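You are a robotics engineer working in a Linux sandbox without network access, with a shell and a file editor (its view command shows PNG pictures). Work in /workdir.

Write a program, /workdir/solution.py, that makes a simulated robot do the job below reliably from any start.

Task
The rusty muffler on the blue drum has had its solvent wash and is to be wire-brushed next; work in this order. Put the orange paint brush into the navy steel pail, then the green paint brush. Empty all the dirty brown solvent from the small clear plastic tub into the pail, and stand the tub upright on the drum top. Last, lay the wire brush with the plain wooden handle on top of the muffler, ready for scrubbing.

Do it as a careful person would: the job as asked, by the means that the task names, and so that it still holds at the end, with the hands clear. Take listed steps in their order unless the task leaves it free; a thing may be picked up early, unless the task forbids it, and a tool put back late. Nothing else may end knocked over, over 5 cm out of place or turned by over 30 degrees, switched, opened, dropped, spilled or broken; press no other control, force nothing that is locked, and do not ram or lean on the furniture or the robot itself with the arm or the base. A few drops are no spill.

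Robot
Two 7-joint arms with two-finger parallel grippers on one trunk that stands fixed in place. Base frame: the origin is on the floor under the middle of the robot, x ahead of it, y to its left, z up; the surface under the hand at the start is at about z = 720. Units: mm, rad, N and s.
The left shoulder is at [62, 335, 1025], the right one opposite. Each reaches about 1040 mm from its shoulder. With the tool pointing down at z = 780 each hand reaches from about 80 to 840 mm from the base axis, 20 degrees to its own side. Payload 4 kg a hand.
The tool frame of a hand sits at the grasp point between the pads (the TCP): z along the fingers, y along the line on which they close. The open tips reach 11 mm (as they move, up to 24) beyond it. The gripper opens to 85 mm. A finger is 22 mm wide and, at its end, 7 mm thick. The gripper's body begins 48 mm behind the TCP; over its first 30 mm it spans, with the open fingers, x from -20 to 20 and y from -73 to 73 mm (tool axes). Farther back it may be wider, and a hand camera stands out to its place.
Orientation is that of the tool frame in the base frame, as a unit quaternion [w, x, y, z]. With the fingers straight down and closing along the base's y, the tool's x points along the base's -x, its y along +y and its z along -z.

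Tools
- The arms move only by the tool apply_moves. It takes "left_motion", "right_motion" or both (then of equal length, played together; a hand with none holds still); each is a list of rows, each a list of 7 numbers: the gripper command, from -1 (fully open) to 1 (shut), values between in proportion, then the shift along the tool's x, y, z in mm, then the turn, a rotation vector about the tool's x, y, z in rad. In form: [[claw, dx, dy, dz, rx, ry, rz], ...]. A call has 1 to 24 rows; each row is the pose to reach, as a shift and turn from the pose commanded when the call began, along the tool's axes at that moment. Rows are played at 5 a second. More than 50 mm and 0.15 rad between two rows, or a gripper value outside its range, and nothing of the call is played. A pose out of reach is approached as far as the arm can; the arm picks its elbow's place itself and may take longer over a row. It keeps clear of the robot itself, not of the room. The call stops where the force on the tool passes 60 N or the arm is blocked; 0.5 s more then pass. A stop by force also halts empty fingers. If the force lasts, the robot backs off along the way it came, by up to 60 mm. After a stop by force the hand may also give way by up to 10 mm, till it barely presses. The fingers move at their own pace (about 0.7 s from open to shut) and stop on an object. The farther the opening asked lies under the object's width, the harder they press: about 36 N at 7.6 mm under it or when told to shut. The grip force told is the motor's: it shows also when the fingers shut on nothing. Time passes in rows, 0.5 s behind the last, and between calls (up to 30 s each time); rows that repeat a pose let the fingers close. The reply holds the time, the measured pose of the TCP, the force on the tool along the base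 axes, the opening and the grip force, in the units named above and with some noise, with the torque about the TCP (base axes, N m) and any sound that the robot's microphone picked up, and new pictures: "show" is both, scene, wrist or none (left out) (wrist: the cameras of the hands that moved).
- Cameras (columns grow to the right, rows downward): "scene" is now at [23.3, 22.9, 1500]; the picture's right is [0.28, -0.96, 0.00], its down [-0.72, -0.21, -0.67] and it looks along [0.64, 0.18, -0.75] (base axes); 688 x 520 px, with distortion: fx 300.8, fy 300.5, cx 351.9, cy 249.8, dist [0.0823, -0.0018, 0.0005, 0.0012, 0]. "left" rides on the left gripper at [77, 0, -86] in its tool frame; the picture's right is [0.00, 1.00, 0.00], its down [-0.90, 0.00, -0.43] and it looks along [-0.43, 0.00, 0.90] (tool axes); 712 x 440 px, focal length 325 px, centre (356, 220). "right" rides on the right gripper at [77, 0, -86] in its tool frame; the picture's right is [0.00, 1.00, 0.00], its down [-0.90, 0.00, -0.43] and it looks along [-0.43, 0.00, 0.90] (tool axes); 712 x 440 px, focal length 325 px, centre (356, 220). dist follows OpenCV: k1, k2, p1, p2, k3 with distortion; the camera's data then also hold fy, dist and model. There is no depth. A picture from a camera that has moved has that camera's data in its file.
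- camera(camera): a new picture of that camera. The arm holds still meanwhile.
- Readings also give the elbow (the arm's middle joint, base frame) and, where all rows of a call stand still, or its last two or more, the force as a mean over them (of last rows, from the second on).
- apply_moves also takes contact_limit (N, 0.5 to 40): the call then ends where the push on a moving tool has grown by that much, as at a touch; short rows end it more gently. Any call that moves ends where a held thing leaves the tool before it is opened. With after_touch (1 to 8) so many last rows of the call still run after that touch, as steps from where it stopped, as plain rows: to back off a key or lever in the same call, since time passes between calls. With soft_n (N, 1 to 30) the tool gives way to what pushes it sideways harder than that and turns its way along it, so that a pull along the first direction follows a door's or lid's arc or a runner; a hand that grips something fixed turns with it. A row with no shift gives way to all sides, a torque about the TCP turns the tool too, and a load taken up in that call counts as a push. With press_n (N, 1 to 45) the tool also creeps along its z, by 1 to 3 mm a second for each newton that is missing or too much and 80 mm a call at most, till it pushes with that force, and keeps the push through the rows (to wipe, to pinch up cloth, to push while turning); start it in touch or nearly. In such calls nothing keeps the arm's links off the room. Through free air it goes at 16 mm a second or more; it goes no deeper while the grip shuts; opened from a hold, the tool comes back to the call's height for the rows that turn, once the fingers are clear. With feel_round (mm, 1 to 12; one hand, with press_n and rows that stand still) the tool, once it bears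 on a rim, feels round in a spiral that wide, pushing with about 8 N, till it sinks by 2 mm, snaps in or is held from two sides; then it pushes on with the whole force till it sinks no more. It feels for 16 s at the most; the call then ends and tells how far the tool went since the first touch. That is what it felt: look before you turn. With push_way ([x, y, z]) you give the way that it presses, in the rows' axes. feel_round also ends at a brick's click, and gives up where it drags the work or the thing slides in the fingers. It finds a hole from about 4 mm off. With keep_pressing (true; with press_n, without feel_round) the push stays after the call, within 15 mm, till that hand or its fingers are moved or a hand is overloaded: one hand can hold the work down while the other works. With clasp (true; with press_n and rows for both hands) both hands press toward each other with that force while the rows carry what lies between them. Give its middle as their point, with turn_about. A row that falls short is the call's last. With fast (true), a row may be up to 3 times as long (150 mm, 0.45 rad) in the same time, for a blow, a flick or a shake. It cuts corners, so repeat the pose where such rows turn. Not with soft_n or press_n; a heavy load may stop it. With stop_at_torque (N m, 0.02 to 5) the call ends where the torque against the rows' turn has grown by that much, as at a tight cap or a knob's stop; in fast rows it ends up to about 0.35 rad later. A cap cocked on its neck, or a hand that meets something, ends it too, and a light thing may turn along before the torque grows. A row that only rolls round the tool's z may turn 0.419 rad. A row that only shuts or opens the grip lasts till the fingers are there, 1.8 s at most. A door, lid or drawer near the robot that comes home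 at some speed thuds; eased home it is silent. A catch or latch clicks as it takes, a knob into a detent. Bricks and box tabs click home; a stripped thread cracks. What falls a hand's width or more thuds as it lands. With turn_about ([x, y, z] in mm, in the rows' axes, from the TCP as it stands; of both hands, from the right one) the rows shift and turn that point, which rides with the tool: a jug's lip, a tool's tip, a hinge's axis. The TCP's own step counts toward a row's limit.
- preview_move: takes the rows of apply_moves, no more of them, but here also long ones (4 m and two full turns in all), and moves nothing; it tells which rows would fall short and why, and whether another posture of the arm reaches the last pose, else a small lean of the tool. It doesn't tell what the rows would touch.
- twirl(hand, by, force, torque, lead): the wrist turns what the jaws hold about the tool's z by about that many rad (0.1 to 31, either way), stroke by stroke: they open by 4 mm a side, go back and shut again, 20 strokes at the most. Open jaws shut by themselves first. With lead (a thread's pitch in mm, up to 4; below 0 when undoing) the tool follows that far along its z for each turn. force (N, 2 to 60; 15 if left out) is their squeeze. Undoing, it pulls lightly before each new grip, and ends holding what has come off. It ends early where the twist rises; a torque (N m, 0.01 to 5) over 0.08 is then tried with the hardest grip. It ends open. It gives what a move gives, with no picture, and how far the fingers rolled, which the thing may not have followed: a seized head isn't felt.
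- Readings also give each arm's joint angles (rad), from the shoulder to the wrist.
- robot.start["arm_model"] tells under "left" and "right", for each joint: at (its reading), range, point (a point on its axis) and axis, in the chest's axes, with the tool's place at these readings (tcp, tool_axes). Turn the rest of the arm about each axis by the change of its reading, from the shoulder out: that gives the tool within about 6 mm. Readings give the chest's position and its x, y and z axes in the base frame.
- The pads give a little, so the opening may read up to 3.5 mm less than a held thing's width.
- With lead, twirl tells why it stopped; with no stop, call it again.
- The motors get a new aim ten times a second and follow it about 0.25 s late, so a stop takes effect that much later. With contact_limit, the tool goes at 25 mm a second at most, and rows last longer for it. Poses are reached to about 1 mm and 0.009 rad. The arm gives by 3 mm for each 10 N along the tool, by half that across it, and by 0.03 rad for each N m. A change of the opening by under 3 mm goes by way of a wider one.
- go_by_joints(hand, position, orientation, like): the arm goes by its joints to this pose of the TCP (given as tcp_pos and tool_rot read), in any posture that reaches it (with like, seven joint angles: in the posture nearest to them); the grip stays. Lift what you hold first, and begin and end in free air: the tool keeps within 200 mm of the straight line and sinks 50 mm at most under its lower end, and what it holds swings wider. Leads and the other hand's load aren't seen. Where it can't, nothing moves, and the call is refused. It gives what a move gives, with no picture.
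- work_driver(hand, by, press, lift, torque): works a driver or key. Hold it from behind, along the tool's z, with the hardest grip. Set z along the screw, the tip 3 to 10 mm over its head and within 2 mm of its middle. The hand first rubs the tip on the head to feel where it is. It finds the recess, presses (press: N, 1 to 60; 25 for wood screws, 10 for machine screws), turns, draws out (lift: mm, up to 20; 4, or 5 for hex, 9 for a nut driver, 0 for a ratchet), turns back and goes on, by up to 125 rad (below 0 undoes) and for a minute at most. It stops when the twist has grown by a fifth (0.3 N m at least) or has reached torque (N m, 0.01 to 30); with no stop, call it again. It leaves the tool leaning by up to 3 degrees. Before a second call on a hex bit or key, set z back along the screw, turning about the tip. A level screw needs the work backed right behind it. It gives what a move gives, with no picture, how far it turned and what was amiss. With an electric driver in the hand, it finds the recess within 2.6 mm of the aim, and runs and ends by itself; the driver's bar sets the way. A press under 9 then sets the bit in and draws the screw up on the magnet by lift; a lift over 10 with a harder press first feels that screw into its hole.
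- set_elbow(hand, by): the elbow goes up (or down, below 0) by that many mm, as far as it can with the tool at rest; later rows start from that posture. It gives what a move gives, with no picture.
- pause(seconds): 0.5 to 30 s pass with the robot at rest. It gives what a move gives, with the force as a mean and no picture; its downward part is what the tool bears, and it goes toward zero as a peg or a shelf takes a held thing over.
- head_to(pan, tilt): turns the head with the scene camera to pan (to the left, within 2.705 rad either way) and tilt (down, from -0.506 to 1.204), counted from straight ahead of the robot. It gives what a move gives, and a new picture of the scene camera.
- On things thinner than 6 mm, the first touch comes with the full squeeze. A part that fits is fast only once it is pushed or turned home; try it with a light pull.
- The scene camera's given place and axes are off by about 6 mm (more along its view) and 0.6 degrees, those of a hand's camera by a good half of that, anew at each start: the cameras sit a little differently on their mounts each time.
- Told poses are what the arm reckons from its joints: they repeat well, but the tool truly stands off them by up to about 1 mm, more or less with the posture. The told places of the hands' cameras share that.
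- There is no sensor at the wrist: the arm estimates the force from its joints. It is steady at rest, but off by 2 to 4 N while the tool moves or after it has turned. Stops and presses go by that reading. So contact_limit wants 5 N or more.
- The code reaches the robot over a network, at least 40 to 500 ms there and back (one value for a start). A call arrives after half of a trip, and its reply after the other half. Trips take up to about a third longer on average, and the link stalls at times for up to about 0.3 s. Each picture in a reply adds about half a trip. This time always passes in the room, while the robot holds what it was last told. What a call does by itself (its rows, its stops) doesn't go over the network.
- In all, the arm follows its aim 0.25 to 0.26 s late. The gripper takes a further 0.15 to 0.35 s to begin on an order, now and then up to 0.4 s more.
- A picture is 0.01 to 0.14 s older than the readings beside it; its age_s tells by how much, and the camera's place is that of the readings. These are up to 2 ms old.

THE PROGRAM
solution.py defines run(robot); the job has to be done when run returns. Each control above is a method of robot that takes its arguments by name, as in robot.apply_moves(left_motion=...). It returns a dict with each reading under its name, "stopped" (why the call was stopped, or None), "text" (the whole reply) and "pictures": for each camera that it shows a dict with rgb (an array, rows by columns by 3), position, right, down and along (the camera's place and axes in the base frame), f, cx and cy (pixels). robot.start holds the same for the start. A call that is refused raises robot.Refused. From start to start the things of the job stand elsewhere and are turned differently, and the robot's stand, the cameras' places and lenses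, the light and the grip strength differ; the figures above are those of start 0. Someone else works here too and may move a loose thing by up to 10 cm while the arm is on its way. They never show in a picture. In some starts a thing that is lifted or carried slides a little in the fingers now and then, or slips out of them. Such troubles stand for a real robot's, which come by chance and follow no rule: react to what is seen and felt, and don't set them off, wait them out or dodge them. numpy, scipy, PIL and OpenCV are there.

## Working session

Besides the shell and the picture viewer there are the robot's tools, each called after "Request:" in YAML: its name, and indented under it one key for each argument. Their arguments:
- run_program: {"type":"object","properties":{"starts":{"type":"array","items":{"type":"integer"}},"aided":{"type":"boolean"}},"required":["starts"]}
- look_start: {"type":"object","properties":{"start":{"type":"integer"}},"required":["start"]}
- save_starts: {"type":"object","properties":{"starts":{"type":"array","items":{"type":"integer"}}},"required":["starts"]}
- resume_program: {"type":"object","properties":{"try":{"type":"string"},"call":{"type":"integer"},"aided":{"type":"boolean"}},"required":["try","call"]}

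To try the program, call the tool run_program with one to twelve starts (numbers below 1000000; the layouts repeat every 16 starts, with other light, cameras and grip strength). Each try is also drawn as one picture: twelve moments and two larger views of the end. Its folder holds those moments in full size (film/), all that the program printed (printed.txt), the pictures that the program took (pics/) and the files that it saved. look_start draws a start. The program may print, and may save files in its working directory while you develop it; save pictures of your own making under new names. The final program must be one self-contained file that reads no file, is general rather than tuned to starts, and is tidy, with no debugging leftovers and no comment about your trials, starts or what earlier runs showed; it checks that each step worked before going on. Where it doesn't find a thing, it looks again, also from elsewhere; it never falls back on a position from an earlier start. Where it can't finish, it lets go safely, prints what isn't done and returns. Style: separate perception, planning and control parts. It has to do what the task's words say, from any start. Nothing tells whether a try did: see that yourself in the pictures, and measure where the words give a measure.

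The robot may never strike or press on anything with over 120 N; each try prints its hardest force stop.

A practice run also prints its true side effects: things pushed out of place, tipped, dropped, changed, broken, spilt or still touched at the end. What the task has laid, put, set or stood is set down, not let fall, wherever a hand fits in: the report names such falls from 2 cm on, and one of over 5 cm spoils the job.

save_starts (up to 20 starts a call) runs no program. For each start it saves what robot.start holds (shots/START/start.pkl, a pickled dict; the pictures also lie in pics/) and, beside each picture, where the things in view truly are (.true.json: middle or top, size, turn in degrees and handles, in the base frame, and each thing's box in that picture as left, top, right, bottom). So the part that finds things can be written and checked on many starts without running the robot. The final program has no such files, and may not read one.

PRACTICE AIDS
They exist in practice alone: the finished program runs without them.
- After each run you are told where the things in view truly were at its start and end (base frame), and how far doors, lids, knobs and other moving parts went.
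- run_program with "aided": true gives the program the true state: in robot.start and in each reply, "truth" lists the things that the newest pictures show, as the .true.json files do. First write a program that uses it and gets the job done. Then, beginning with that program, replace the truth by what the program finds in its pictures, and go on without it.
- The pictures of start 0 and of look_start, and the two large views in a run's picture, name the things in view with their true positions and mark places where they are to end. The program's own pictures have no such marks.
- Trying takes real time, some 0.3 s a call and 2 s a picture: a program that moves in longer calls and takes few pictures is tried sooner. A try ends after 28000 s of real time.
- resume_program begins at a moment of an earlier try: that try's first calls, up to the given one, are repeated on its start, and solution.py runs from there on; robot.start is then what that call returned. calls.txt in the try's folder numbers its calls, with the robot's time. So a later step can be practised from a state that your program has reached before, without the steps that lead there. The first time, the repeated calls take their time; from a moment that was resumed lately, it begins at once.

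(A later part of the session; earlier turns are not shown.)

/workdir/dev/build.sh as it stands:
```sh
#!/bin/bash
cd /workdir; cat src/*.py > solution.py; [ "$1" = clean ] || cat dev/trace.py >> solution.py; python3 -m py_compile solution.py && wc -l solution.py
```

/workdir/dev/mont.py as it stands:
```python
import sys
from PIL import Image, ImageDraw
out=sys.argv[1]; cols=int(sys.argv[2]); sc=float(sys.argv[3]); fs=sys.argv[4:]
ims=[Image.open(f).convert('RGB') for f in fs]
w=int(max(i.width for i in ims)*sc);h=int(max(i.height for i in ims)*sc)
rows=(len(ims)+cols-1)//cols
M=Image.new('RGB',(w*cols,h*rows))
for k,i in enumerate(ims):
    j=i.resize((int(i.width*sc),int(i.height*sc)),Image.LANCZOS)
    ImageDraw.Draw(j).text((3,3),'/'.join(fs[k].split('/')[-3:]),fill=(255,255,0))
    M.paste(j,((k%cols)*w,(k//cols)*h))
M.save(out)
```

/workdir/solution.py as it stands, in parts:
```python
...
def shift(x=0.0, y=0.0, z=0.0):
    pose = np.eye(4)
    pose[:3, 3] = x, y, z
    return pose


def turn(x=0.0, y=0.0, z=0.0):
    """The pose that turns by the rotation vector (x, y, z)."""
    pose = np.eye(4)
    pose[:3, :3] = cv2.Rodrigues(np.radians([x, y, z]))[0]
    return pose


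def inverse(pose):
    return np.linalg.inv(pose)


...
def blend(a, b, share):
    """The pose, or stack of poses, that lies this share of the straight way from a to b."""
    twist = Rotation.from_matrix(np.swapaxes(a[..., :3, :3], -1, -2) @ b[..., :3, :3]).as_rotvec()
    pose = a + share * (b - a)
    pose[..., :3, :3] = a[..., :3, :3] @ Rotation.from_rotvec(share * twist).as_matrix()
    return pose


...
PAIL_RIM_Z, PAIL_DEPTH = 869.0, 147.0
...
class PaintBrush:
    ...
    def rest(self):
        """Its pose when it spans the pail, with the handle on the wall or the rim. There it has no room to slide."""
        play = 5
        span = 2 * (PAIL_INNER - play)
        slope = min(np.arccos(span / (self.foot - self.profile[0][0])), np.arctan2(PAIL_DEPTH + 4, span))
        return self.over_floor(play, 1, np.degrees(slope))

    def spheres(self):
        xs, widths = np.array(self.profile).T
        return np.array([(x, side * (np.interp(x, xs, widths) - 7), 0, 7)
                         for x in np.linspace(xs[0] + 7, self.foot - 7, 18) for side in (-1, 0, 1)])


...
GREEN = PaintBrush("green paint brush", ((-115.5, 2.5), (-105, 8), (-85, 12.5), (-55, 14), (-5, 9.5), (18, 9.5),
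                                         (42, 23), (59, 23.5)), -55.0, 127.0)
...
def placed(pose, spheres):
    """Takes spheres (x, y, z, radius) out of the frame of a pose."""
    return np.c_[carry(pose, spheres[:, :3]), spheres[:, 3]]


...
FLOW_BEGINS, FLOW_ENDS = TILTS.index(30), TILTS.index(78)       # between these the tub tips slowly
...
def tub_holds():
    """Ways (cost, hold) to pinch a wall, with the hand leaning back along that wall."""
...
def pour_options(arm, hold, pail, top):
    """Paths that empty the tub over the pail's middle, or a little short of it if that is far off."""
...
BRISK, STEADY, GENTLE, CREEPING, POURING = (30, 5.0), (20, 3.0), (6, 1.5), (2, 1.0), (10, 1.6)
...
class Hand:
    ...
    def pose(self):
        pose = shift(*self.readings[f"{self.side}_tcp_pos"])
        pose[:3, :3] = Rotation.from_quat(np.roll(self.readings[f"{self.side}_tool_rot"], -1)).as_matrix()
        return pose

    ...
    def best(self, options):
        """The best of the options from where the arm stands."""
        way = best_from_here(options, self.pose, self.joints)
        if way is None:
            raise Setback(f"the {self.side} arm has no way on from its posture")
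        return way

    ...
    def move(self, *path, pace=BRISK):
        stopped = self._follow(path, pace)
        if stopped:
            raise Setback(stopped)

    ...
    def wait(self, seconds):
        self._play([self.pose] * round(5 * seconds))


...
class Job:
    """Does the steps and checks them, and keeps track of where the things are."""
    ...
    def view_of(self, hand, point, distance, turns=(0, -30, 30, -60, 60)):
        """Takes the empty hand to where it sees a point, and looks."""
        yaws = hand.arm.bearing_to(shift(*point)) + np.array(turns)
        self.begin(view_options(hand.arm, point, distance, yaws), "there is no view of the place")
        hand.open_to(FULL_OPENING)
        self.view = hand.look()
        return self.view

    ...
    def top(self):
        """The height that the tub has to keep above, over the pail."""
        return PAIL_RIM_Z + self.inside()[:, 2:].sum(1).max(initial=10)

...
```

Request:
run_program:
  starts: [100,101,102,103,104,105,106,107,108,109,110,111]

```text
start 100: the program ran to its end; ended at 382 s after 153 calls; force stops 0; side effects: none; picture: runs/019_start100/film.png
truly, at the start (base frame, mm): orange paint brush middle [476.0, 82.0, 726.0], turned -93.0 degrees; navy steel pail middle [376.0, 344.0, 795.0], turned 104.0 degrees; green paint brush middle [352.0, -29.0, 726.0], turned -104.0 degrees; clear plastic tub middle [876.0, -64.0, 749.0], turned -89.0 degrees; wooden wire brush middle [707.0, -60.0, 738.0], turned 62.0 degrees; rusty muffler middle [869.0, 186.0, 767.0], turned -66.0 degrees
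truly, at the end (base frame, mm): orange paint brush middle [378.0, 342.0, 753.0], turned 47.0 degrees; navy steel pail middle [376.0, 344.0, 795.0], turned 104.0 degrees; green paint brush middle [371.0, 347.0, 804.0], turned -30.0 degrees; clear plastic tub middle [884.0, -42.0, 749.0], turned -88.0 degrees; wooden wire brush middle [819.0, 141.0, 804.0], turned 33.0 degrees; rusty muffler middle [869.0, 186.0, 767.0], turned -66.0 degrees; dirty old bolt middle [858.0, 388.0, 727.0], turned -70.0 degrees
Done.

start 101: the program ran to its end; ended at 359 s after 141 calls; force stops 0; side effects: none; picture: runs/019_start101/film.png
truly, at the start (base frame, mm): orange paint brush middle [517.0, -15.0, 726.0], turned -107.0 degrees; navy steel pail middle [466.0, 328.0, 795.0], turned -33.0 degrees; green paint brush middle [416.0, -83.0, 726.0], turned -99.0 degrees; clear plastic tub middle [926.0, -115.0, 749.0], turned -89.0 degrees; wooden wire brush middle [757.0, -110.0, 738.0], turned 62.0 degrees; rusty muffler middle [919.0, 136.0, 767.0], turned -66.0 degrees
truly, at the end (base frame, mm): orange paint brush middle [467.0, 330.0, 752.0], turned -77.0 degrees; navy steel pail middle [466.0, 328.0, 795.0], turned -33.0 degrees; green paint brush middle [470.0, 331.0, 804.0], turned -150.0 degrees; clear plastic tub middle [946.0, -105.0, 749.0], turned -88.0 degrees; wooden wire brush middle [896.0, 69.0, 804.0], turned 41.0 degrees; rusty muffler middle [919.0, 136.0, 767.0], turned -66.0 degrees; dirty old bolt middle [908.0, 338.0, 727.0], turned -70.0 degrees; dirty old bolt middle [938.0, 367.0, 727.0], turned -8.0 degrees
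Done.

start 102: the program ran to its end; ended at 323 s after 141 calls; force stops 0; side effects: none; picture: runs/019_start102/film.png
truly, at the start (base frame, mm): orange paint brush middle [550.0, 67.0, 726.0], turned 78.0 degrees; navy steel pail middle [435.0, 330.0, 795.0], turned -118.0 degrees; green paint brush middle [453.0, -78.0, 726.0], turned -86.0 degrees; clear plastic tub middle [926.0, -115.0, 749.0], turned -89.0 degrees; wooden wire brush middle [757.0, -110.0, 738.0], turned 62.0 degrees; rusty muffler middle [919.0, 136.0, 767.0], turned -66.0 degrees
truly, at the end (base frame, mm): orange paint brush middle [432.0, 331.0, 753.0], turned 73.0 degrees; navy steel pail middle [435.0, 330.0, 795.0], turned -118.0 degrees; green paint brush middle [430.0, 331.0, 804.0], turned -15.0 degrees; clear plastic tub middle [944.0, -107.0, 749.0], turned -88.0 degrees; wooden wire brush middle [900.0, 68.0, 804.0], turned 43.0 degrees; rusty muffler middle [919.0, 136.0, 767.0], turned -66.0 degrees; dirty old bolt middle [908.0, 338.0, 727.0], turned -70.0 degrees; dirty old bolt middle [938.0, 367.0, 727.0], turned -8.0 degrees
Done.

start 103: the program ran to its end; ended at 357 s after 142 calls; force stops 0; side effects: none; picture: runs/019_start103/film.png
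truly, at the start (base frame, mm): orange paint brush middle [312.0, -40.0, 726.0], turned 90.0 degrees; navy steel pail middle [383.0, 301.0, 795.0], turned -80.0 degrees; green paint brush middle [451.0, -60.0, 726.0], turned 70.0 degrees; clear plastic tub middle [876.0, -115.0, 749.0], turned -89.0 degrees; wooden wire brush middle [707.0, -110.0, 738.0], turned 62.0 degrees; rusty muffler middle [869.0, 136.0, 767.0], turned -66.0 degrees
truly, at the end (base frame, mm): orange paint brush middle [383.0, 301.0, 753.0], turned 43.0 degrees; navy steel pail middle [384.0, 300.0, 795.0], turned -80.0 degrees; green paint brush middle [380.0, 303.0, 804.0], turned -45.0 degrees; clear plastic tub middle [884.0, -93.0, 749.0], turned -88.0 degrees; wooden wire brush middle [843.0, 76.0, 804.0], turned 33.0 degrees; rusty muffler middle [869.0, 136.0, 767.0], turned -66.0 degrees; dirty old bolt middle [858.0, 338.0, 727.0], turned -70.0 degrees
Done.

start 104: the program ran to its end; ended at 375 s after 139 calls; force stops 0; side effects: none; picture: runs/019_start104/film.png
truly, at the start (base frame, mm): orange paint brush middle [516.0, 45.0, 726.0], turned -94.0 degrees; navy steel pail middle [413.0, 348.0, 795.0], turned -75.0 degrees; green paint brush middle [400.0, -22.0, 726.0], turned -90.0 degrees; clear plastic tub middle [876.0, -115.0, 749.0], turned -89.0 degrees; wooden wire brush middle [707.0, -110.0, 738.0], turned 62.0 degrees; rusty muffler middle [869.0, 136.0, 767.0], turned -66.0 degrees
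truly, at the end (base frame, mm): orange paint brush middle [415.0, 349.0, 753.0], turned -61.0 degrees; navy steel pail middle [413.0, 347.0, 795.0], turned -75.0 degrees; green paint brush middle [410.0, 344.0, 804.0], turned 31.0 degrees; clear plastic tub middle [883.0, -96.0, 749.0], turned -88.0 degrees; wooden wire brush middle [848.0, 74.0, 803.0], turned 33.0 degrees; rusty muffler middle [869.0, 136.0, 767.0], turned -66.0 degrees; dirty old bolt middle [858.0, 338.0, 727.0], turned -70.0 degrees
Done.

start 105: the program ran to its end; ended at 429 s after 159 calls; force stops 0; side effects: none; picture: runs/019_start105/film.png
truly, at the start (base frame, mm): orange paint brush middle [523.0, -56.0, 726.0], turned 74.0 degrees; navy steel pail middle [418.0, 276.0, 795.0], turned -105.0 degrees; green paint brush middle [395.0, -72.0, 726.0], turned -101.0 degrees; clear plastic tub middle [926.0, -115.0, 749.0], turned -89.0 degrees; wooden wire brush middle [757.0, -110.0, 738.0], turned 62.0 degrees; rusty muffler middle [919.0, 136.0, 767.0], turned -66.0 degrees
truly, at the end (base frame, mm): orange paint brush middle [419.0, 277.0, 752.0], turned -103.0 degrees; navy steel pail middle [418.0, 276.0, 795.0], turned -105.0 degrees; green paint brush middle [414.0, 279.0, 804.0], turned -31.0 degrees; clear plastic tub middle [948.0, -103.0, 749.0], turned -88.0 degrees; wooden wire brush middle [898.0, 71.0, 804.0], turned 42.0 degrees; rusty muffler middle [919.0, 136.0, 767.0], turned -66.0 degrees; dirty old bolt middle [908.0, 338.0, 727.0], turned -70.0 degrees; dirty old bolt middle [938.0, 367.0, 727.0], turned -8.0 degrees
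Trying again: it slipped out of the fingers.
Done.

start 106: the program ran to its end; ended at 413 s after 159 calls; force stops 0; side effects: none; picture: runs/019_start106/film.png
truly, at the start (base frame, mm): orange paint brush middle [550.0, -14.0, 726.0], turned -90.0 degrees; navy steel pail middle [448.0, 253.0, 795.0], turned 94.0 degrees; green paint brush middle [415.0, -74.0, 726.0], turned -124.0 degrees; clear plastic tub middle [926.0, -115.0, 749.0], turned -89.0 degrees; wooden wire brush middle [757.0, -110.0, 738.0], turned 62.0 degrees; rusty muffler middle [919.0, 136.0, 767.0], turned -66.0 degrees
truly, at the end (base frame, mm): orange paint brush middle [445.0, 254.0, 752.0], turned -89.0 degrees; navy steel pail middle [448.0, 253.0, 795.0], turned 94.0 degrees; green paint brush middle [454.0, 255.0, 804.0], turned -152.0 degrees; clear plastic tub middle [935.0, -95.0, 749.0], turned -88.0 degrees; wooden wire brush middle [902.0, 71.0, 804.0], turned 43.0 degrees; rusty muffler middle [919.0, 136.0, 767.0], turned -66.0 degrees; dirty old bolt middle [908.0, 338.0, 727.0], turned -70.0 degrees; dirty old bolt middle [938.0, 367.0, 727.0], turned -8.0 degrees
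Trying again: the orange paint brush isn't where it was.
Done.

start 107: the program ran to its end; ended at 328 s after 135 calls; force stops 0; side effects: none; picture: runs/019_start107/film.png
truly, at the start (base frame, mm): orange paint brush middle [500.0, -14.0, 726.0], turned -90.0 degrees; navy steel pail middle [347.0, 184.0, 795.0], turned 94.0 degrees; green paint brush middle [350.0, -36.0, 726.0], turned -21.0 degrees; clear plastic tub middle [876.0, -115.0, 749.0], turned -89.0 degrees; wooden wire brush middle [707.0, -110.0, 738.0], turned 62.0 degrees; rusty muffler middle [869.0, 136.0, 767.0], turned -66.0 degrees
truly, at the end (base frame, mm): orange paint brush middle [345.0, 182.0, 752.0], turned -43.0 degrees; navy steel pail middle [348.0, 183.0, 795.0], turned 94.0 degrees; green paint brush middle [350.0, 187.0, 804.0], turned -120.0 degrees; clear plastic tub middle [899.0, -107.0, 749.0], turned -89.0 degrees; wooden wire brush middle [847.0, 74.0, 804.0], turned 33.0 degrees; rusty muffler middle [869.0, 136.0, 767.0], turned -66.0 degrees; dirty old bolt middle [858.0, 338.0, 727.0], turned -70.0 degrees
Done.

start 108: the program ran to its end; ended at 442 s after 170 calls; force stops 0; side effects: none; picture: runs/019_start108/film.png
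truly, at the start (base frame, mm): orange paint brush middle [500.0, -14.0, 726.0], turned -90.0 degrees; navy steel pail middle [405.0, 245.0, 795.0], turned 46.0 degrees; green paint brush middle [350.0, -83.0, 726.0], turned 28.0 degrees; clear plastic tub middle [876.0, -115.0, 749.0], turned -89.0 degrees; wooden wire brush middle [707.0, -110.0, 738.0], turned 62.0 degrees; rusty muffler middle [869.0, 136.0, 767.0], turned -66.0 degrees
truly, at the end (base frame, mm): orange paint brush middle [409.0, 248.0, 752.0], turned -64.0 degrees; navy steel pail middle [406.0, 245.0, 795.0], turned 47.0 degrees; green paint brush middle [402.0, 243.0, 804.0], turned 15.0 degrees; clear plastic tub middle [885.0, -91.0, 749.0], turned -88.0 degrees; wooden wire brush middle [845.0, 77.0, 804.0], turned 29.0 degrees; rusty muffler middle [869.0, 136.0, 767.0], turned -66.0 degrees; dirty old bolt middle [858.0, 338.0, 727.0], turned -70.0 degrees
Trying again: it slipped out of the fingers.
Done.

start 109: the program ran to its end; ended at 453 s after 191 calls; force stops 0; side effects: spilled 4 ml or g; something was spilt; picture: runs/019_start109/film.png
truly, at the start (base frame, mm): orange paint brush middle [500.0, -14.0, 726.0], turned -90.0 degrees; navy steel pail middle [361.0, 271.0, 795.0], turned 72.0 degrees; green paint brush middle [415.0, -38.0, 726.0], turned 108.0 degrees; clear plastic tub middle [876.0, -115.0, 749.0], turned -89.0 degrees; wooden wire brush middle [707.0, -110.0, 738.0], turned 62.0 degrees; rusty muffler middle [869.0, 136.0, 767.0], turned -66.0 degrees
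truly, at the end (base frame, mm): orange paint brush middle [360.0, 272.0, 753.0], turned 29.0 degrees; navy steel pail middle [361.0, 271.0, 795.0], turned 72.0 degrees; green paint brush middle [357.0, 275.0, 804.0], turned -45.0 degrees; clear plastic tub middle [897.0, -107.0, 749.0], turned -89.0 degrees; wooden wire brush middle [846.0, 74.0, 804.0], turned 33.0 degrees; rusty muffler middle [869.0, 136.0, 767.0], turned -66.0 degrees; dirty old bolt middle [858.0, 338.0, 727.0], turned -70.0 degrees
Trying again: it slipped out of the fingers.
Trying again: the orange paint brush isn't where it was.
Done.

start 110: the program ran to its end; ended at 376 s after 151 calls; force stops 0; side effects: none; picture: runs/019_start110/film.png
truly, at the start (base frame, mm): orange paint brush middle [487.0, -88.0, 726.0], turned -81.0 degrees; navy steel pail middle [377.0, 314.0, 795.0], turned -117.0 degrees; green paint brush middle [320.0, 5.0, 726.0], turned 75.0 degrees; clear plastic tub middle [876.0, -115.0, 749.0], turned -89.0 degrees; wooden wire brush middle [707.0, -110.0, 738.0], turned 62.0 degrees; rusty muffler middle [869.0, 136.0, 767.0], turned -66.0 degrees
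truly, at the end (base frame, mm): orange paint brush middle [377.0, 313.0, 753.0], turned -60.0 degrees; navy steel pail middle [377.0, 313.0, 795.0], turned -117.0 degrees; green paint brush middle [372.0, 311.0, 804.0], turned 15.0 degrees; clear plastic tub middle [883.0, -93.0, 749.0], turned -89.0 degrees; wooden wire brush middle [847.0, 76.0, 803.0], turned 33.0 degrees; rusty muffler middle [869.0, 136.0, 767.0], turned -66.0 degrees; dirty old bolt middle [858.0, 338.0, 727.0], turned -70.0 degrees
Trying again: the green paint brush isn't where it was.
Done.

start 111: the program ran to its end; ended at 414 s after 174 calls; force stops 0; side effects: none; picture: runs/019_start111/film.png
truly, at the start (base frame, mm): orange paint brush middle [447.0, -41.0, 726.0], turned -81.0 degrees; navy steel pail middle [400.0, 259.0, 795.0], turned -87.0 degrees; green paint brush middle [335.0, -53.0, 726.0], turned -83.0 degrees; clear plastic tub middle [876.0, -115.0, 749.0], turned -89.0 degrees; wooden wire brush middle [707.0, -110.0, 738.0], turned 62.0 degrees; rusty muffler middle [869.0, 136.0, 767.0], turned -66.0 degrees
truly, at the end (base frame, mm): orange paint brush middle [398.0, 259.0, 752.0], turned -43.0 degrees; navy steel pail middle [400.0, 259.0, 795.0], turned -87.0 degrees; green paint brush middle [403.0, 263.0, 804.0], turned -120.0 degrees; clear plastic tub middle [891.0, -90.0, 749.0], turned -88.0 degrees; wooden wire brush middle [846.0, 75.0, 804.0], turned 33.0 degrees; rusty muffler middle [869.0, 136.0, 767.0], turned -66.0 degrees; dirty old bolt middle [858.0, 338.0, 727.0], turned -70.0 degrees
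Trying again: the orange paint brush isn't where it was.
Trying again: it slipped out of the fingers.
Done.
```

```bash
cd /workdir && ls runs/019_start109 runs/019_start109/film; ls runs/019_start109/pics | tr '\n' ' '; sed -n '120,165p' runs/019_start109/calls.txt | cut -c1-150
```

```text
runs/019_start109:
calls.txt
film
film.png
pics
printed.txt
solution.py

runs/019_start109/film:
00_0s.png
01_33s.png
02_61s.png
03_86s.png
04_103s.png
05_131s.png
06_161s.png
07_202s.png
08_247s.png
09_310s.png
10_368s.png
11_453s.png
000_left.json 000_left.png 000_right.json 000_right.png 000_scene.json 000_scene.png 005_left.json 005_left.png 007_left.json 007_left.png 010_left.json 010_left.png 012_left.json 012_left.png 017_right.json 017_right.png 019_right.json 019_right.png 022_right.json 022_right.png 024_right.json 024_right.png 029_right.json 029_right.png 031_right.json 031_right.png 035_right.json 035_right.png 046_right.json 046_right.png 051_left.json 051_left.png 057_right.json 057_right.png 063_right.json 063_right.png 065_right.json 065_right.png 068_right.json 068_right.png 073_right.json 073_right.png 077_left.json 077_left.png 082_right.json 082_right.png 089_left.json 089_left.png 091_left.json 091_left.png 094_left.json 094_left.png 104_left.json 104_left.png 108_left.json 108_left.png 110_left.json 110_left.png 118_left.json 118_left.png 123_right.json 123_right.png 129_right.json 129_right.png 131_right.json 131_right.png 133_right.json 133_right.png 143_right.json 143_right.png 146_right.json 146_right.png 148_right.json 148_right.png 156_right.json 156_right.png 159_right.json 159_right.png 163_right.json 163_right.png 165_right.json 165_right.png 169_right.json 169_right.png 175_right.json 175_right.png 197_right.json 197_right.png 200_right.json 200_right.png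 202_right.json 202_right.png 208_right.json 208_right.png 210_right.json 210_right.png 213_right.json 213_right.png 217_right.json 217_right.png 228_right.json 228_right.png 120 295.6 s apply_moves
121 297.2 s apply_moves
122 299.3 s apply_moves
123 304.4 s go_by_joints
124 306.1 s apply_moves
125 306.2 s camera
126 309.8 s go_by_joints
127 309.9 s camera
128 316.3 s go_by_joints
129 318.2 s apply_moves
130 320.0 s apply_moves
131 320.0 s camera
132 321.7 s apply_moves
133 321.8 s camera
134 325.3 s apply_moves
135 328.6 s apply_moves
136 328.7 s camera
137 331.1 s apply_moves
138 332.1 s apply_moves
139 335.0 s apply_moves
140 337.5 s apply_moves
141 343.0 s apply_moves
142 343.1 s camera
143 346.9 s apply_moves
144 351.0 s apply_moves
145 355.2 s apply_moves
146 359.3 s apply_moves
147 361.9 s apply_moves
148 364.0 s apply_moves
149 368.0 s apply_moves
150 371.9 s apply_moves
151 376.7 s apply_moves
152 380.1 s apply_moves
153 383.9 s apply_moves
154 387.1 s apply_moves
155 388.6 s apply_moves
156 390.2 s apply_moves
157 392.1 s apply_moves
158 393.9 s apply_moves
159 397.5 s go_by_joints
160 399.3 s apply_moves
161 399.3 s camera
162 402.8 s go_by_joints
163 403.8 s apply_moves
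164 403.8 s camera
165 405.4 s apply_moves
```

View /workdir/runs/019_start109/film.png

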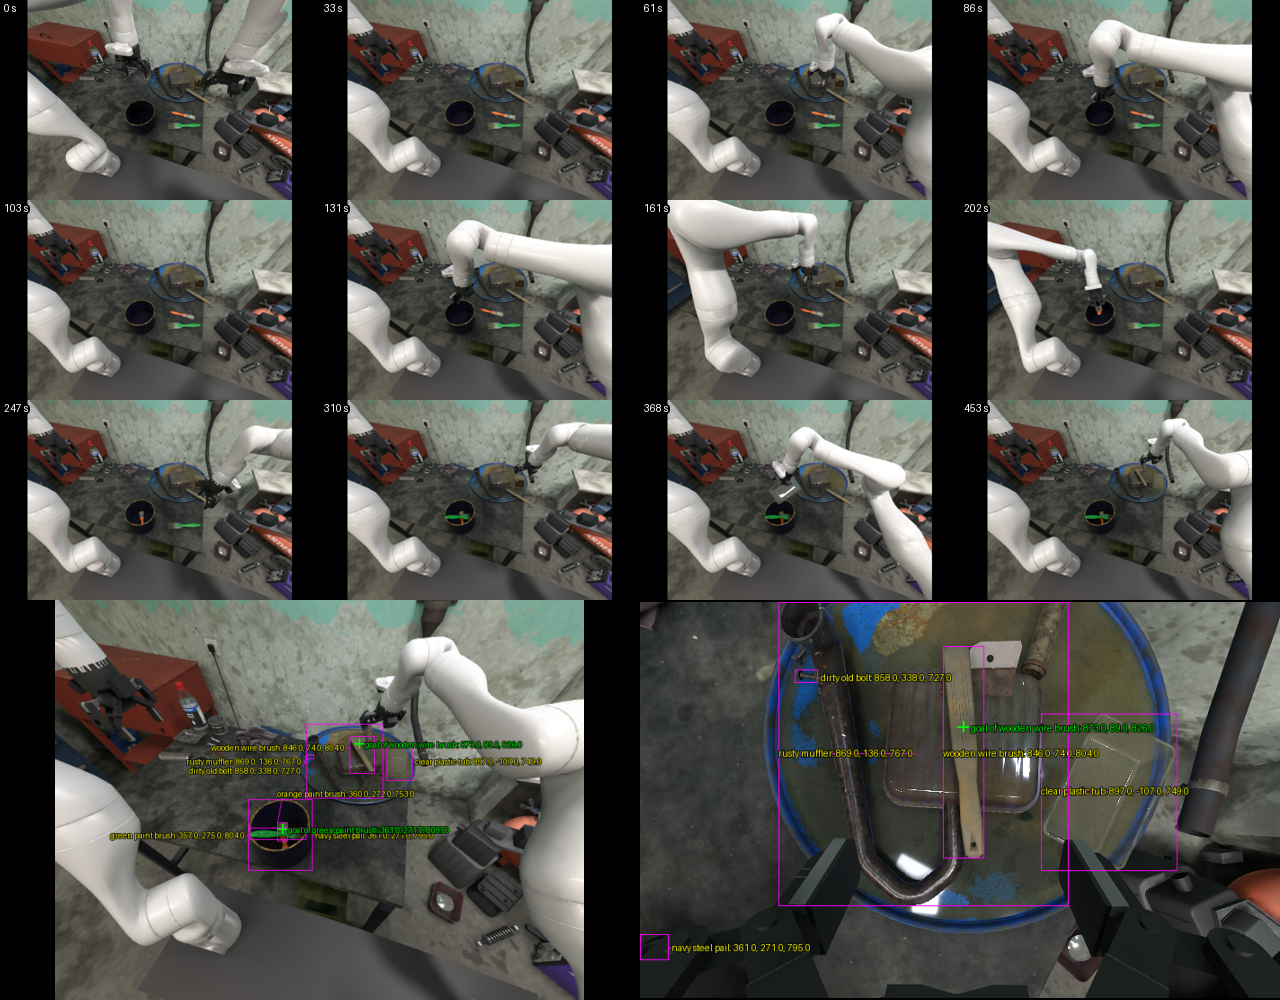

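```bash
cd /workdir && d=runs/019_start109/pics; python3 dev/mont.py /tmp/m.png 2 0.9 $d/156_right.png $d/169_right.png $d/175_right.png $d/197_right.png
```

```text
(no output)
```

View /tmp/m.png

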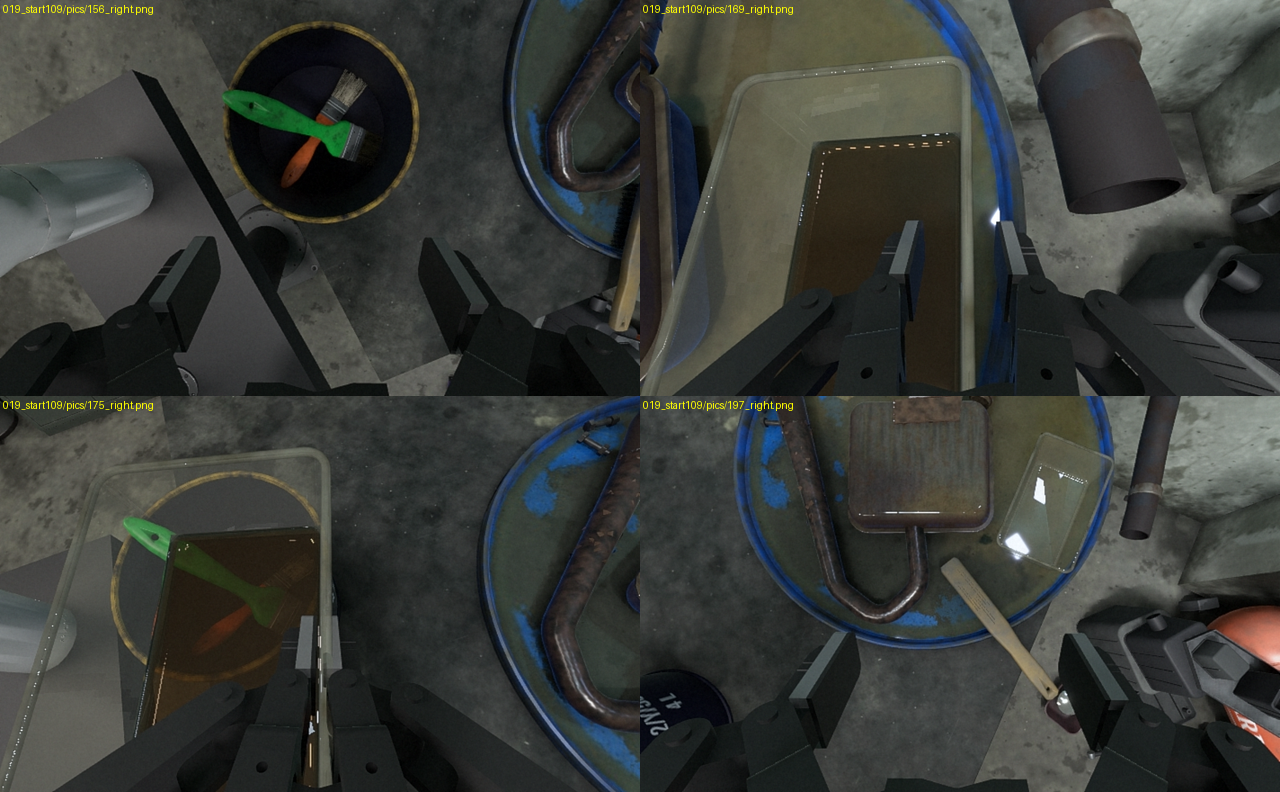

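```bash
cd /workdir && cat > dev/peek.py <<'E'
def run(robot):
    s=robot.start
    print(s['right_tcp_pos'],s['right_tool_rot'],s['right_opening'])
    for c in ('right','scene'):
        r=robot.camera(camera=c)
        if c=='right': print([(t['centre'],t['yaw'],t['tilt'],t['foot_top_z']) for t in r['truth'] if 'tub' in t['name']])
E
cp dev/peek.py solution.py
```

```text
(no output)
```

Request:
resume_program:
  try: "019_start109"
  call: 144
  aided: true

```text
start 109: the program ran to its end; ended at 351 s after 2 calls; force stops 0; side effects: tub tipped; tub is still touched; picture: runs/020_start109/film.png
truly, at the start (base frame, mm): orange paint brush middle [500.0, -14.0, 726.0], turned -90.0 degrees; navy steel pail middle [361.0, 271.0, 795.0], turned 72.0 degrees; green paint brush middle [415.0, -38.0, 726.0], turned 108.0 degrees; clear plastic tub middle [876.0, -115.0, 749.0], turned -89.0 degrees; wooden wire brush middle [707.0, -110.0, 738.0], turned 62.0 degrees; rusty muffler middle [869.0, 136.0, 767.0], turned -66.0 degrees
truly, at the end (base frame, mm): orange paint brush middle [360.0, 272.0, 753.0], turned 30.0 degrees; navy steel pail middle [361.0, 271.0, 795.0], turned 72.0 degrees; green paint brush middle [357.0, 275.0, 804.0], turned -45.0 degrees; clear plastic tub middle [457.0, 241.0, 995.0], turned 50.0 degrees; wooden wire brush middle [707.0, -110.0, 738.0], turned 62.0 degrees; rusty muffler middle [869.0, 136.0, 767.0], turned -66.0 degrees
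[478.1, 271.8, 1029.0] [-0.037, 0.339, 0.912, 0.227] 3.0
[([457.0, 241.0, 995.0], 50.0, 43, [908.0, 1082.0])]
```

Request:
resume_program:
  try: "019_start109"
  call: 145
  aided: true

```text
start 109: the program ran to its end; ended at 355 s after 2 calls; force stops 0; side effects: tub tipped; tub is still touched; picture: runs/021_start109/film.png
truly, at the start (base frame, mm): orange paint brush middle [500.0, -14.0, 726.0], turned -90.0 degrees; navy steel pail middle [361.0, 271.0, 795.0], turned 72.0 degrees; green paint brush middle [415.0, -38.0, 726.0], turned 108.0 degrees; clear plastic tub middle [876.0, -115.0, 749.0], turned -89.0 degrees; wooden wire brush middle [707.0, -110.0, 738.0], turned 62.0 degrees; rusty muffler middle [869.0, 136.0, 767.0], turned -66.0 degrees
truly, at the end (base frame, mm): orange paint brush middle [360.0, 272.0, 753.0], turned 30.0 degrees; navy steel pail middle [361.0, 271.0, 795.0], turned 72.0 degrees; green paint brush middle [357.0, 275.0, 804.0], turned -45.0 degrees; clear plastic tub middle [447.0, 278.0, 1003.0], turned 84.0 degrees; wooden wire brush middle [707.0, -110.0, 738.0], turned 62.0 degrees; rusty muffler middle [869.0, 136.0, 767.0], turned -66.0 degrees
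[444.7, 310.8, 1041.1] [0.025, 0.104, 0.957, 0.271] 3.0
[([447.0, 278.0, 1003.0], 84.0, 61, [903.0, 1103.0])]
```

Request:
resume_program:
  try: "019_start109"
  call: 146
  aided: true

```text
start 109: the program ran to its end; ended at 359 s after 2 calls; force stops 0; side effects: tub tipped; spilled 4 ml or g; tub is still touched; something was spilt; picture: runs/022_start109/film.png
truly, at the start (base frame, mm): orange paint brush middle [500.0, -14.0, 726.0], turned -90.0 degrees; navy steel pail middle [361.0, 271.0, 795.0], turned 72.0 degrees; green paint brush middle [415.0, -38.0, 726.0], turned 108.0 degrees; clear plastic tub middle [876.0, -115.0, 749.0], turned -89.0 degrees; wooden wire brush middle [707.0, -110.0, 738.0], turned 62.0 degrees; rusty muffler middle [869.0, 136.0, 767.0], turned -66.0 degrees
truly, at the end (base frame, mm): orange paint brush middle [360.0, 272.0, 753.0], turned 30.0 degrees; navy steel pail middle [361.0, 271.0, 795.0], turned 72.0 degrees; green paint brush middle [357.0, 275.0, 804.0], turned -45.0 degrees; clear plastic tub middle [418.0, 293.0, 1002.0], turned 119.0 degrees; wooden wire brush middle [707.0, -110.0, 738.0], turned 62.0 degrees; rusty muffler middle [869.0, 136.0, 767.0], turned -66.0 degrees
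[394.7, 311.3, 1044.7] [0.112, -0.092, 0.916, 0.375] 3.0
[([418.0, 293.0, 1002.0], 119.0, 80, [901.0, 1103.0])]
```

```bash
cd /workdir && ls runs/021_start109/pics runs/022_start109/pics | grep png | tr '\n' ' '; python3 dev/mont.py /tmp/m.png 2 0.9 $(ls runs/020_start109/pics/*right.png | tail -1) $(ls runs/021_start109/pics/*right.png | tail -1) $(ls runs/022_start109/pics/*right.png | tail -1) $(ls runs/022_start109/pics/*scene.png | tail -1)
```

```text
182_right.png 183_scene.png 183_right.png 184_scene.png 
```

View /tmp/m.png

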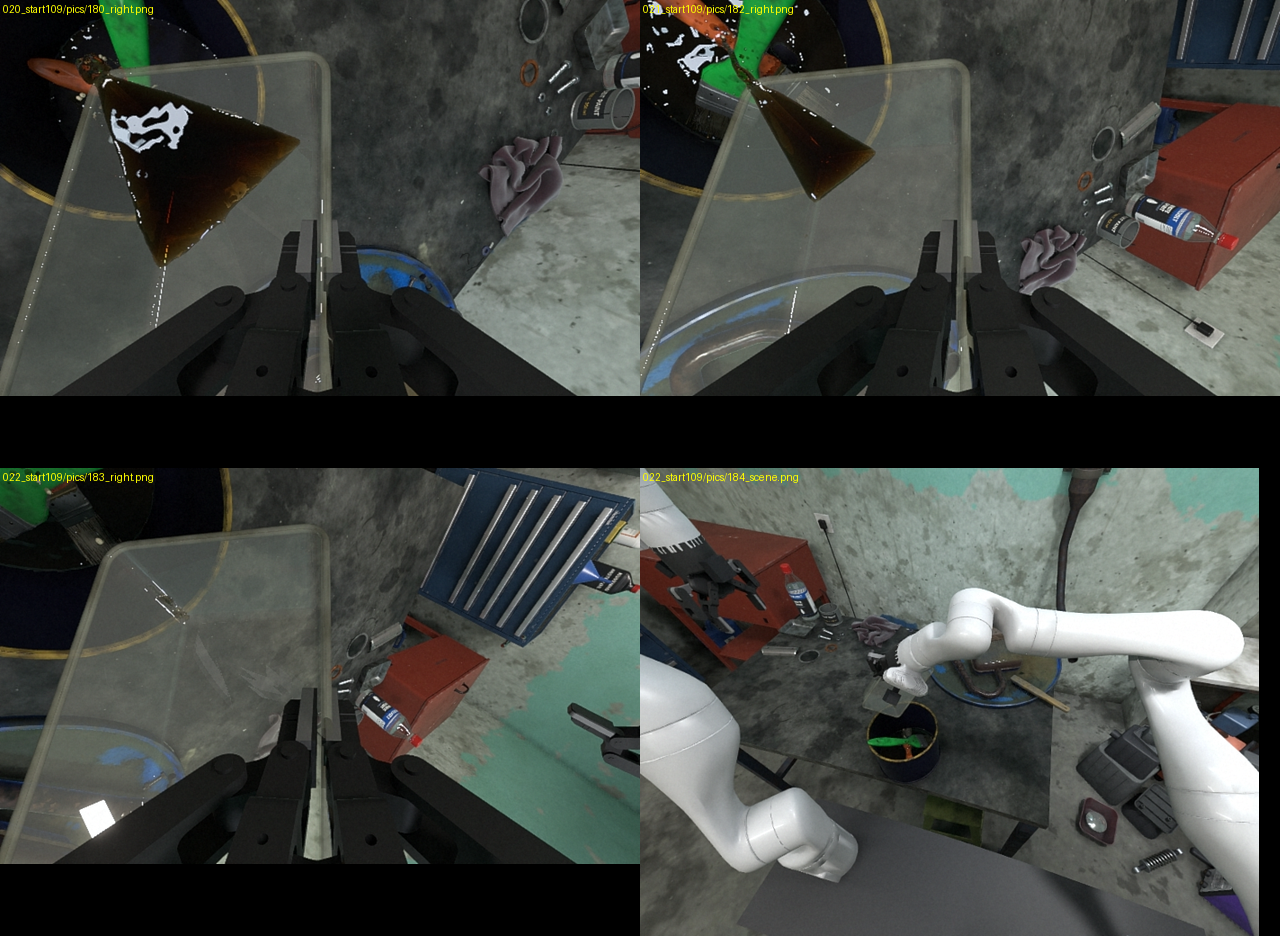

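```bash
cd /workdir && python3 - <<'E'
from PIL import Image
import numpy as np, cv2
a=Image.open('runs/019_start109/film/09_310s.png').convert('RGB'); b=Image.open('runs/019_start109/film/11_453s.png').convert('RGB'); print(a.size)
box=(190,210,400,400)
A,B=[np.asarray(i.crop(box)).astype(np.float32) for i in (a,b)]
D=np.clip(128+6*cv2.GaussianBlur(B-A,(0,0),0.7),0,255)
g=lambda x:np.clip(255*(x/255)**0.6,0,255)
M=np.hstack([g(A),g(B),D]).astype(np.uint8)
Image.fromarray(M).resize((M.shape[1]*2,M.shape[0]*2),Image.BICUBIC).save('/tmp/m.png')
E
```

```text
(640, 400)
```

View /tmp/m.png

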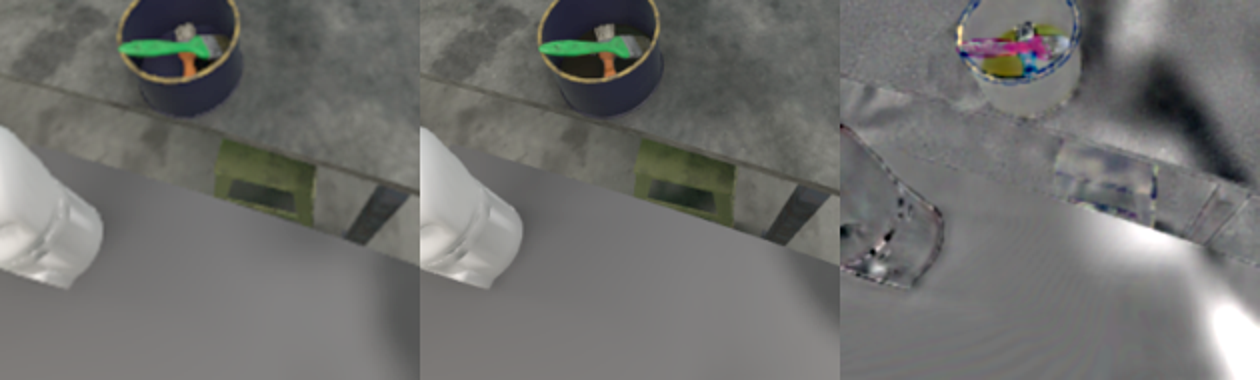

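```bash
cd /workdir && dev/build.sh clean && cat >> solution.py <<'E'

def run(robot):
    print(list(robot.start))
    job=Job(robot)
    h=job.hands['right']; job.parked.add(job.hands['left'])
    for p,d in (((361,271,800),330),((500,271,720),300),((361,130,720),300),((361,400,720),330)):
        try: job.view_of(h,p,d,range(0,360,60))
        except Failure as e: print(e)
E
```

```text
1464 solution.py
```

Request:
resume_program:
  try: "019_start109"
  call: 161
  aided: true

```text
start 109: the program ran to its end; ended at 425 s after 14 calls; force stops 0; side effects: spilled 4 ml or g; something was spilt; picture: runs/023_start109/film.png
truly, at the start (base frame, mm): orange paint brush middle [500.0, -14.0, 726.0], turned -90.0 degrees; navy steel pail middle [361.0, 271.0, 795.0], turned 72.0 degrees; green paint brush middle [415.0, -38.0, 726.0], turned 108.0 degrees; clear plastic tub middle [876.0, -115.0, 749.0], turned -89.0 degrees; wooden wire brush middle [707.0, -110.0, 738.0], turned 62.0 degrees; rusty muffler middle [869.0, 136.0, 767.0], turned -66.0 degrees
truly, at the end (base frame, mm): orange paint brush middle [360.0, 272.0, 753.0], turned 29.0 degrees; navy steel pail middle [361.0, 271.0, 795.0], turned 72.0 degrees; green paint brush middle [357.0, 275.0, 804.0], turned -45.0 degrees; clear plastic tub middle [907.0, -105.0, 749.0], turned -89.0 degrees; wooden wire brush middle [707.0, -110.0, 738.0], turned 62.0 degrees; rusty muffler middle [869.0, 136.0, 767.0], turned -66.0 degrees
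['stopped', 'text', 'time', 'left_tcp_pos', 'left_tool_rot', 'left_ft_force', 'left_ft_torque', 'left_opening', 'left_finger_force', 'left_joint angles', 'left_elbow', 'right_tcp_pos', 'right_tool_rot', 'right_ft_force', 'right_ft_torque', 'right_opening', 'right_finger_force', 'right_joint angles', 'right_elbow', 'chest position', 'chest axes', 'head pan, tilt', 'taken', 'truth', 'pictures', 'arm_model']
```

```bash
cd /workdir && python3 dev/mont.py /tmp/m.png 2 1.0 $(ls runs/023_start109/pics/*right.png | tail -4) && python3 -c "
from PIL import Image; import numpy as np
a=np.asarray(Image.open('/tmp/m.png'))/255; Image.fromarray((255*a**0.6).astype('uint8')).save('/tmp/m.png')"
```

```text
(no output)
```

View /tmp/m.png

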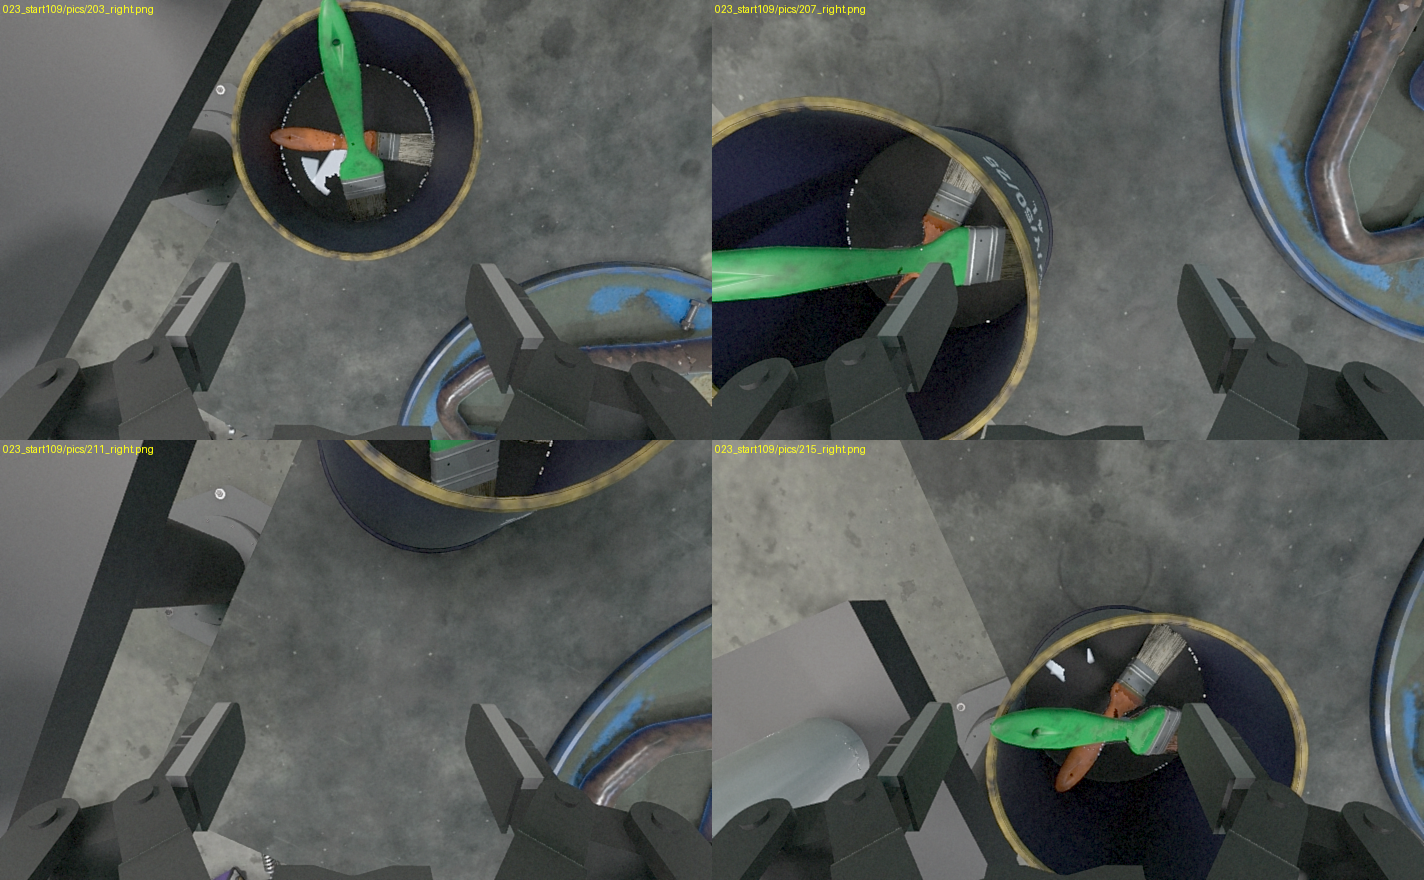

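```bash
cd /workdir && cat > dev/pour_exp.py <<'E'

def run(robot):
    job=Job(robot); h=job.hand=job.hands['right']
    h.asked_opening=0.0; h.held_width=h.opening
    t=[t for t in robot.camera(camera='right')['truth'] if 'tub' in t['name']][0]
    c=np.array(t['centre'])
    hold=min((hd for _,hd in tub_holds()),key=lambda hd:np.linalg.norm((h.pose@inverse(hd.grasp)@shift(z=29))[:3,3]-c)+300*(1-(h.pose@inverse(hd.grasp))[2,2]))
    pail=shift(361,271,PAIL_RIM_Z)
    job.in_pail[GREEN]=placed(turn(z=-45)@GREEN.rest(),GREEN.spheres())
    way=h.best(pour_options(h.arm,hold,pail@shift(*AIM),job.top()))
    path=way.path
    print('cost',way.cost,[(p@inverse(hold.grasp)@hold.corner)[:3,3].round().tolist() for p in path[3:7]])
    if SPILL:
        h.move(*path[:3],pace=STEADY); h.move(blend(path[2],path[3],SPILL),pace=POURING); h.wait(1); h.move(*path[2::-1],pace=STEADY); h.wait(1); return
    h.move(*path[:FLOW_BEGINS + 1], pace=STEADY)
    h.move(*path[FLOW_BEGINS:FLOW_ENDS + 1], pace=PACE)
    h.move(*path[FLOW_ENDS:], pace=STEADY)
    h.wait(1.6)
E
cat > dev/pe.sh <<'E'
#!/bin/bash
cd /workdir; dev/build.sh clean >/dev/null; cat dev/pour_exp.py >> solution.py; echo "AIM=($1,$2); SPILL=${3:-0}; PACE=${4:-POURING}" >> solution.py
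E
chmod +x dev/pe.sh; dev/pe.sh -25 20
```

```text
(no output)
```

Request:
resume_program:
  try: "019_start109"
  call: 142
  aided: true

```text
start 109: the program ran to its end; ended at 365 s after 7 calls; force stops 0; side effects: tub tipped; tub is still touched; picture: runs/024_start109/film.png
truly, at the start (base frame, mm): orange paint brush middle [500.0, -14.0, 726.0], turned -90.0 degrees; navy steel pail middle [361.0, 271.0, 795.0], turned 72.0 degrees; green paint brush middle [415.0, -38.0, 726.0], turned 108.0 degrees; clear plastic tub middle [876.0, -115.0, 749.0], turned -89.0 degrees; wooden wire brush middle [707.0, -110.0, 738.0], turned 62.0 degrees; rusty muffler middle [869.0, 136.0, 767.0], turned -66.0 degrees
truly, at the end (base frame, mm): orange paint brush middle [360.0, 272.0, 753.0], turned 29.0 degrees; navy steel pail middle [361.0, 271.0, 795.0], turned 72.0 degrees; green paint brush middle [357.0, 275.0, 804.0], turned -45.0 degrees; clear plastic tub middle [362.0, 288.0, 1011.0], turned 158.0 degrees; wooden wire brush middle [707.0, -110.0, 738.0], turned 62.0 degrees; rusty muffler middle [869.0, 136.0, 767.0], turned -66.0 degrees
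cost 0.0 [[348.0, 291.0, 953.0], [347.0, 295.0, 943.0], [346.0, 298.0, 933.0], [345.0, 299.0, 921.0]]
```

```bash
cd /workdir && dev/pe.sh 60 -170 0.9
```

```text
(no output)
```

Request:
resume_program:
  try: "019_start109"
  call: 142
  aided: true

```text
start 109: the program ran to its end; ended at 362 s after 7 calls; force stops 0; side effects: spilled 33 ml or g; tub is still touched; something was spilt; picture: runs/025_start109/film.png
truly, at the start (base frame, mm): orange paint brush middle [500.0, -14.0, 726.0], turned -90.0 degrees; navy steel pail middle [361.0, 271.0, 795.0], turned 72.0 degrees; green paint brush middle [415.0, -38.0, 726.0], turned 108.0 degrees; clear plastic tub middle [876.0, -115.0, 749.0], turned -89.0 degrees; wooden wire brush middle [707.0, -110.0, 738.0], turned 62.0 degrees; rusty muffler middle [869.0, 136.0, 767.0], turned -66.0 degrees
truly, at the end (base frame, mm): orange paint brush middle [360.0, 272.0, 753.0], turned 30.0 degrees; navy steel pail middle [361.0, 271.0, 795.0], turned 72.0 degrees; green paint brush middle [357.0, 275.0, 804.0], turned -45.0 degrees; clear plastic tub middle [424.0, -5.0, 958.0], turned -31.0 degrees; wooden wire brush middle [707.0, -110.0, 738.0], turned 62.0 degrees; rusty muffler middle [869.0, 136.0, 767.0], turned -66.0 degrees
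cost 0.0 [[432.0, 97.0, 953.0], [433.0, 102.0, 943.0], [432.0, 105.0, 933.0], [432.0, 107.0, 921.0]]
```

```bash
cd /workdir && dev/pe.sh 60 -170 0.55; tail -3 runs/025_start109/calls.txt
```

```text
147 354.6 s apply_moves
148 360.0 s apply_moves
149 361.5 s apply_moves
```

Request:
resume_program:
  try: "019_start109"
  call: 142
  aided: true

```text
start 109: the program ran to its end; ended at 360 s after 7 calls; force stops 0; side effects: spilled 9 ml or g; tub is still touched; something was spilt; picture: runs/026_start109/film.png
truly, at the start (base frame, mm): orange paint brush middle [500.0, -14.0, 726.0], turned -90.0 degrees; navy steel pail middle [361.0, 271.0, 795.0], turned 72.0 degrees; green paint brush middle [415.0, -38.0, 726.0], turned 108.0 degrees; clear plastic tub middle [876.0, -115.0, 749.0], turned -89.0 degrees; wooden wire brush middle [707.0, -110.0, 738.0], turned 62.0 degrees; rusty muffler middle [869.0, 136.0, 767.0], turned -66.0 degrees
truly, at the end (base frame, mm): orange paint brush middle [360.0, 272.0, 753.0], turned 30.0 degrees; navy steel pail middle [361.0, 271.0, 795.0], turned 72.0 degrees; green paint brush middle [357.0, 275.0, 804.0], turned -45.0 degrees; clear plastic tub middle [423.0, -6.0, 959.0], turned -31.0 degrees; wooden wire brush middle [707.0, -110.0, 738.0], turned 62.0 degrees; rusty muffler middle [869.0, 136.0, 767.0], turned -66.0 degrees
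cost 0.0 [[432.0, 97.0, 953.0], [433.0, 102.0, 943.0], [432.0, 105.0, 933.0], [432.0, 107.0, 921.0]]
```

```bash
cd /workdir && dev/pe.sh 0 0
```

```text
(no output)
```

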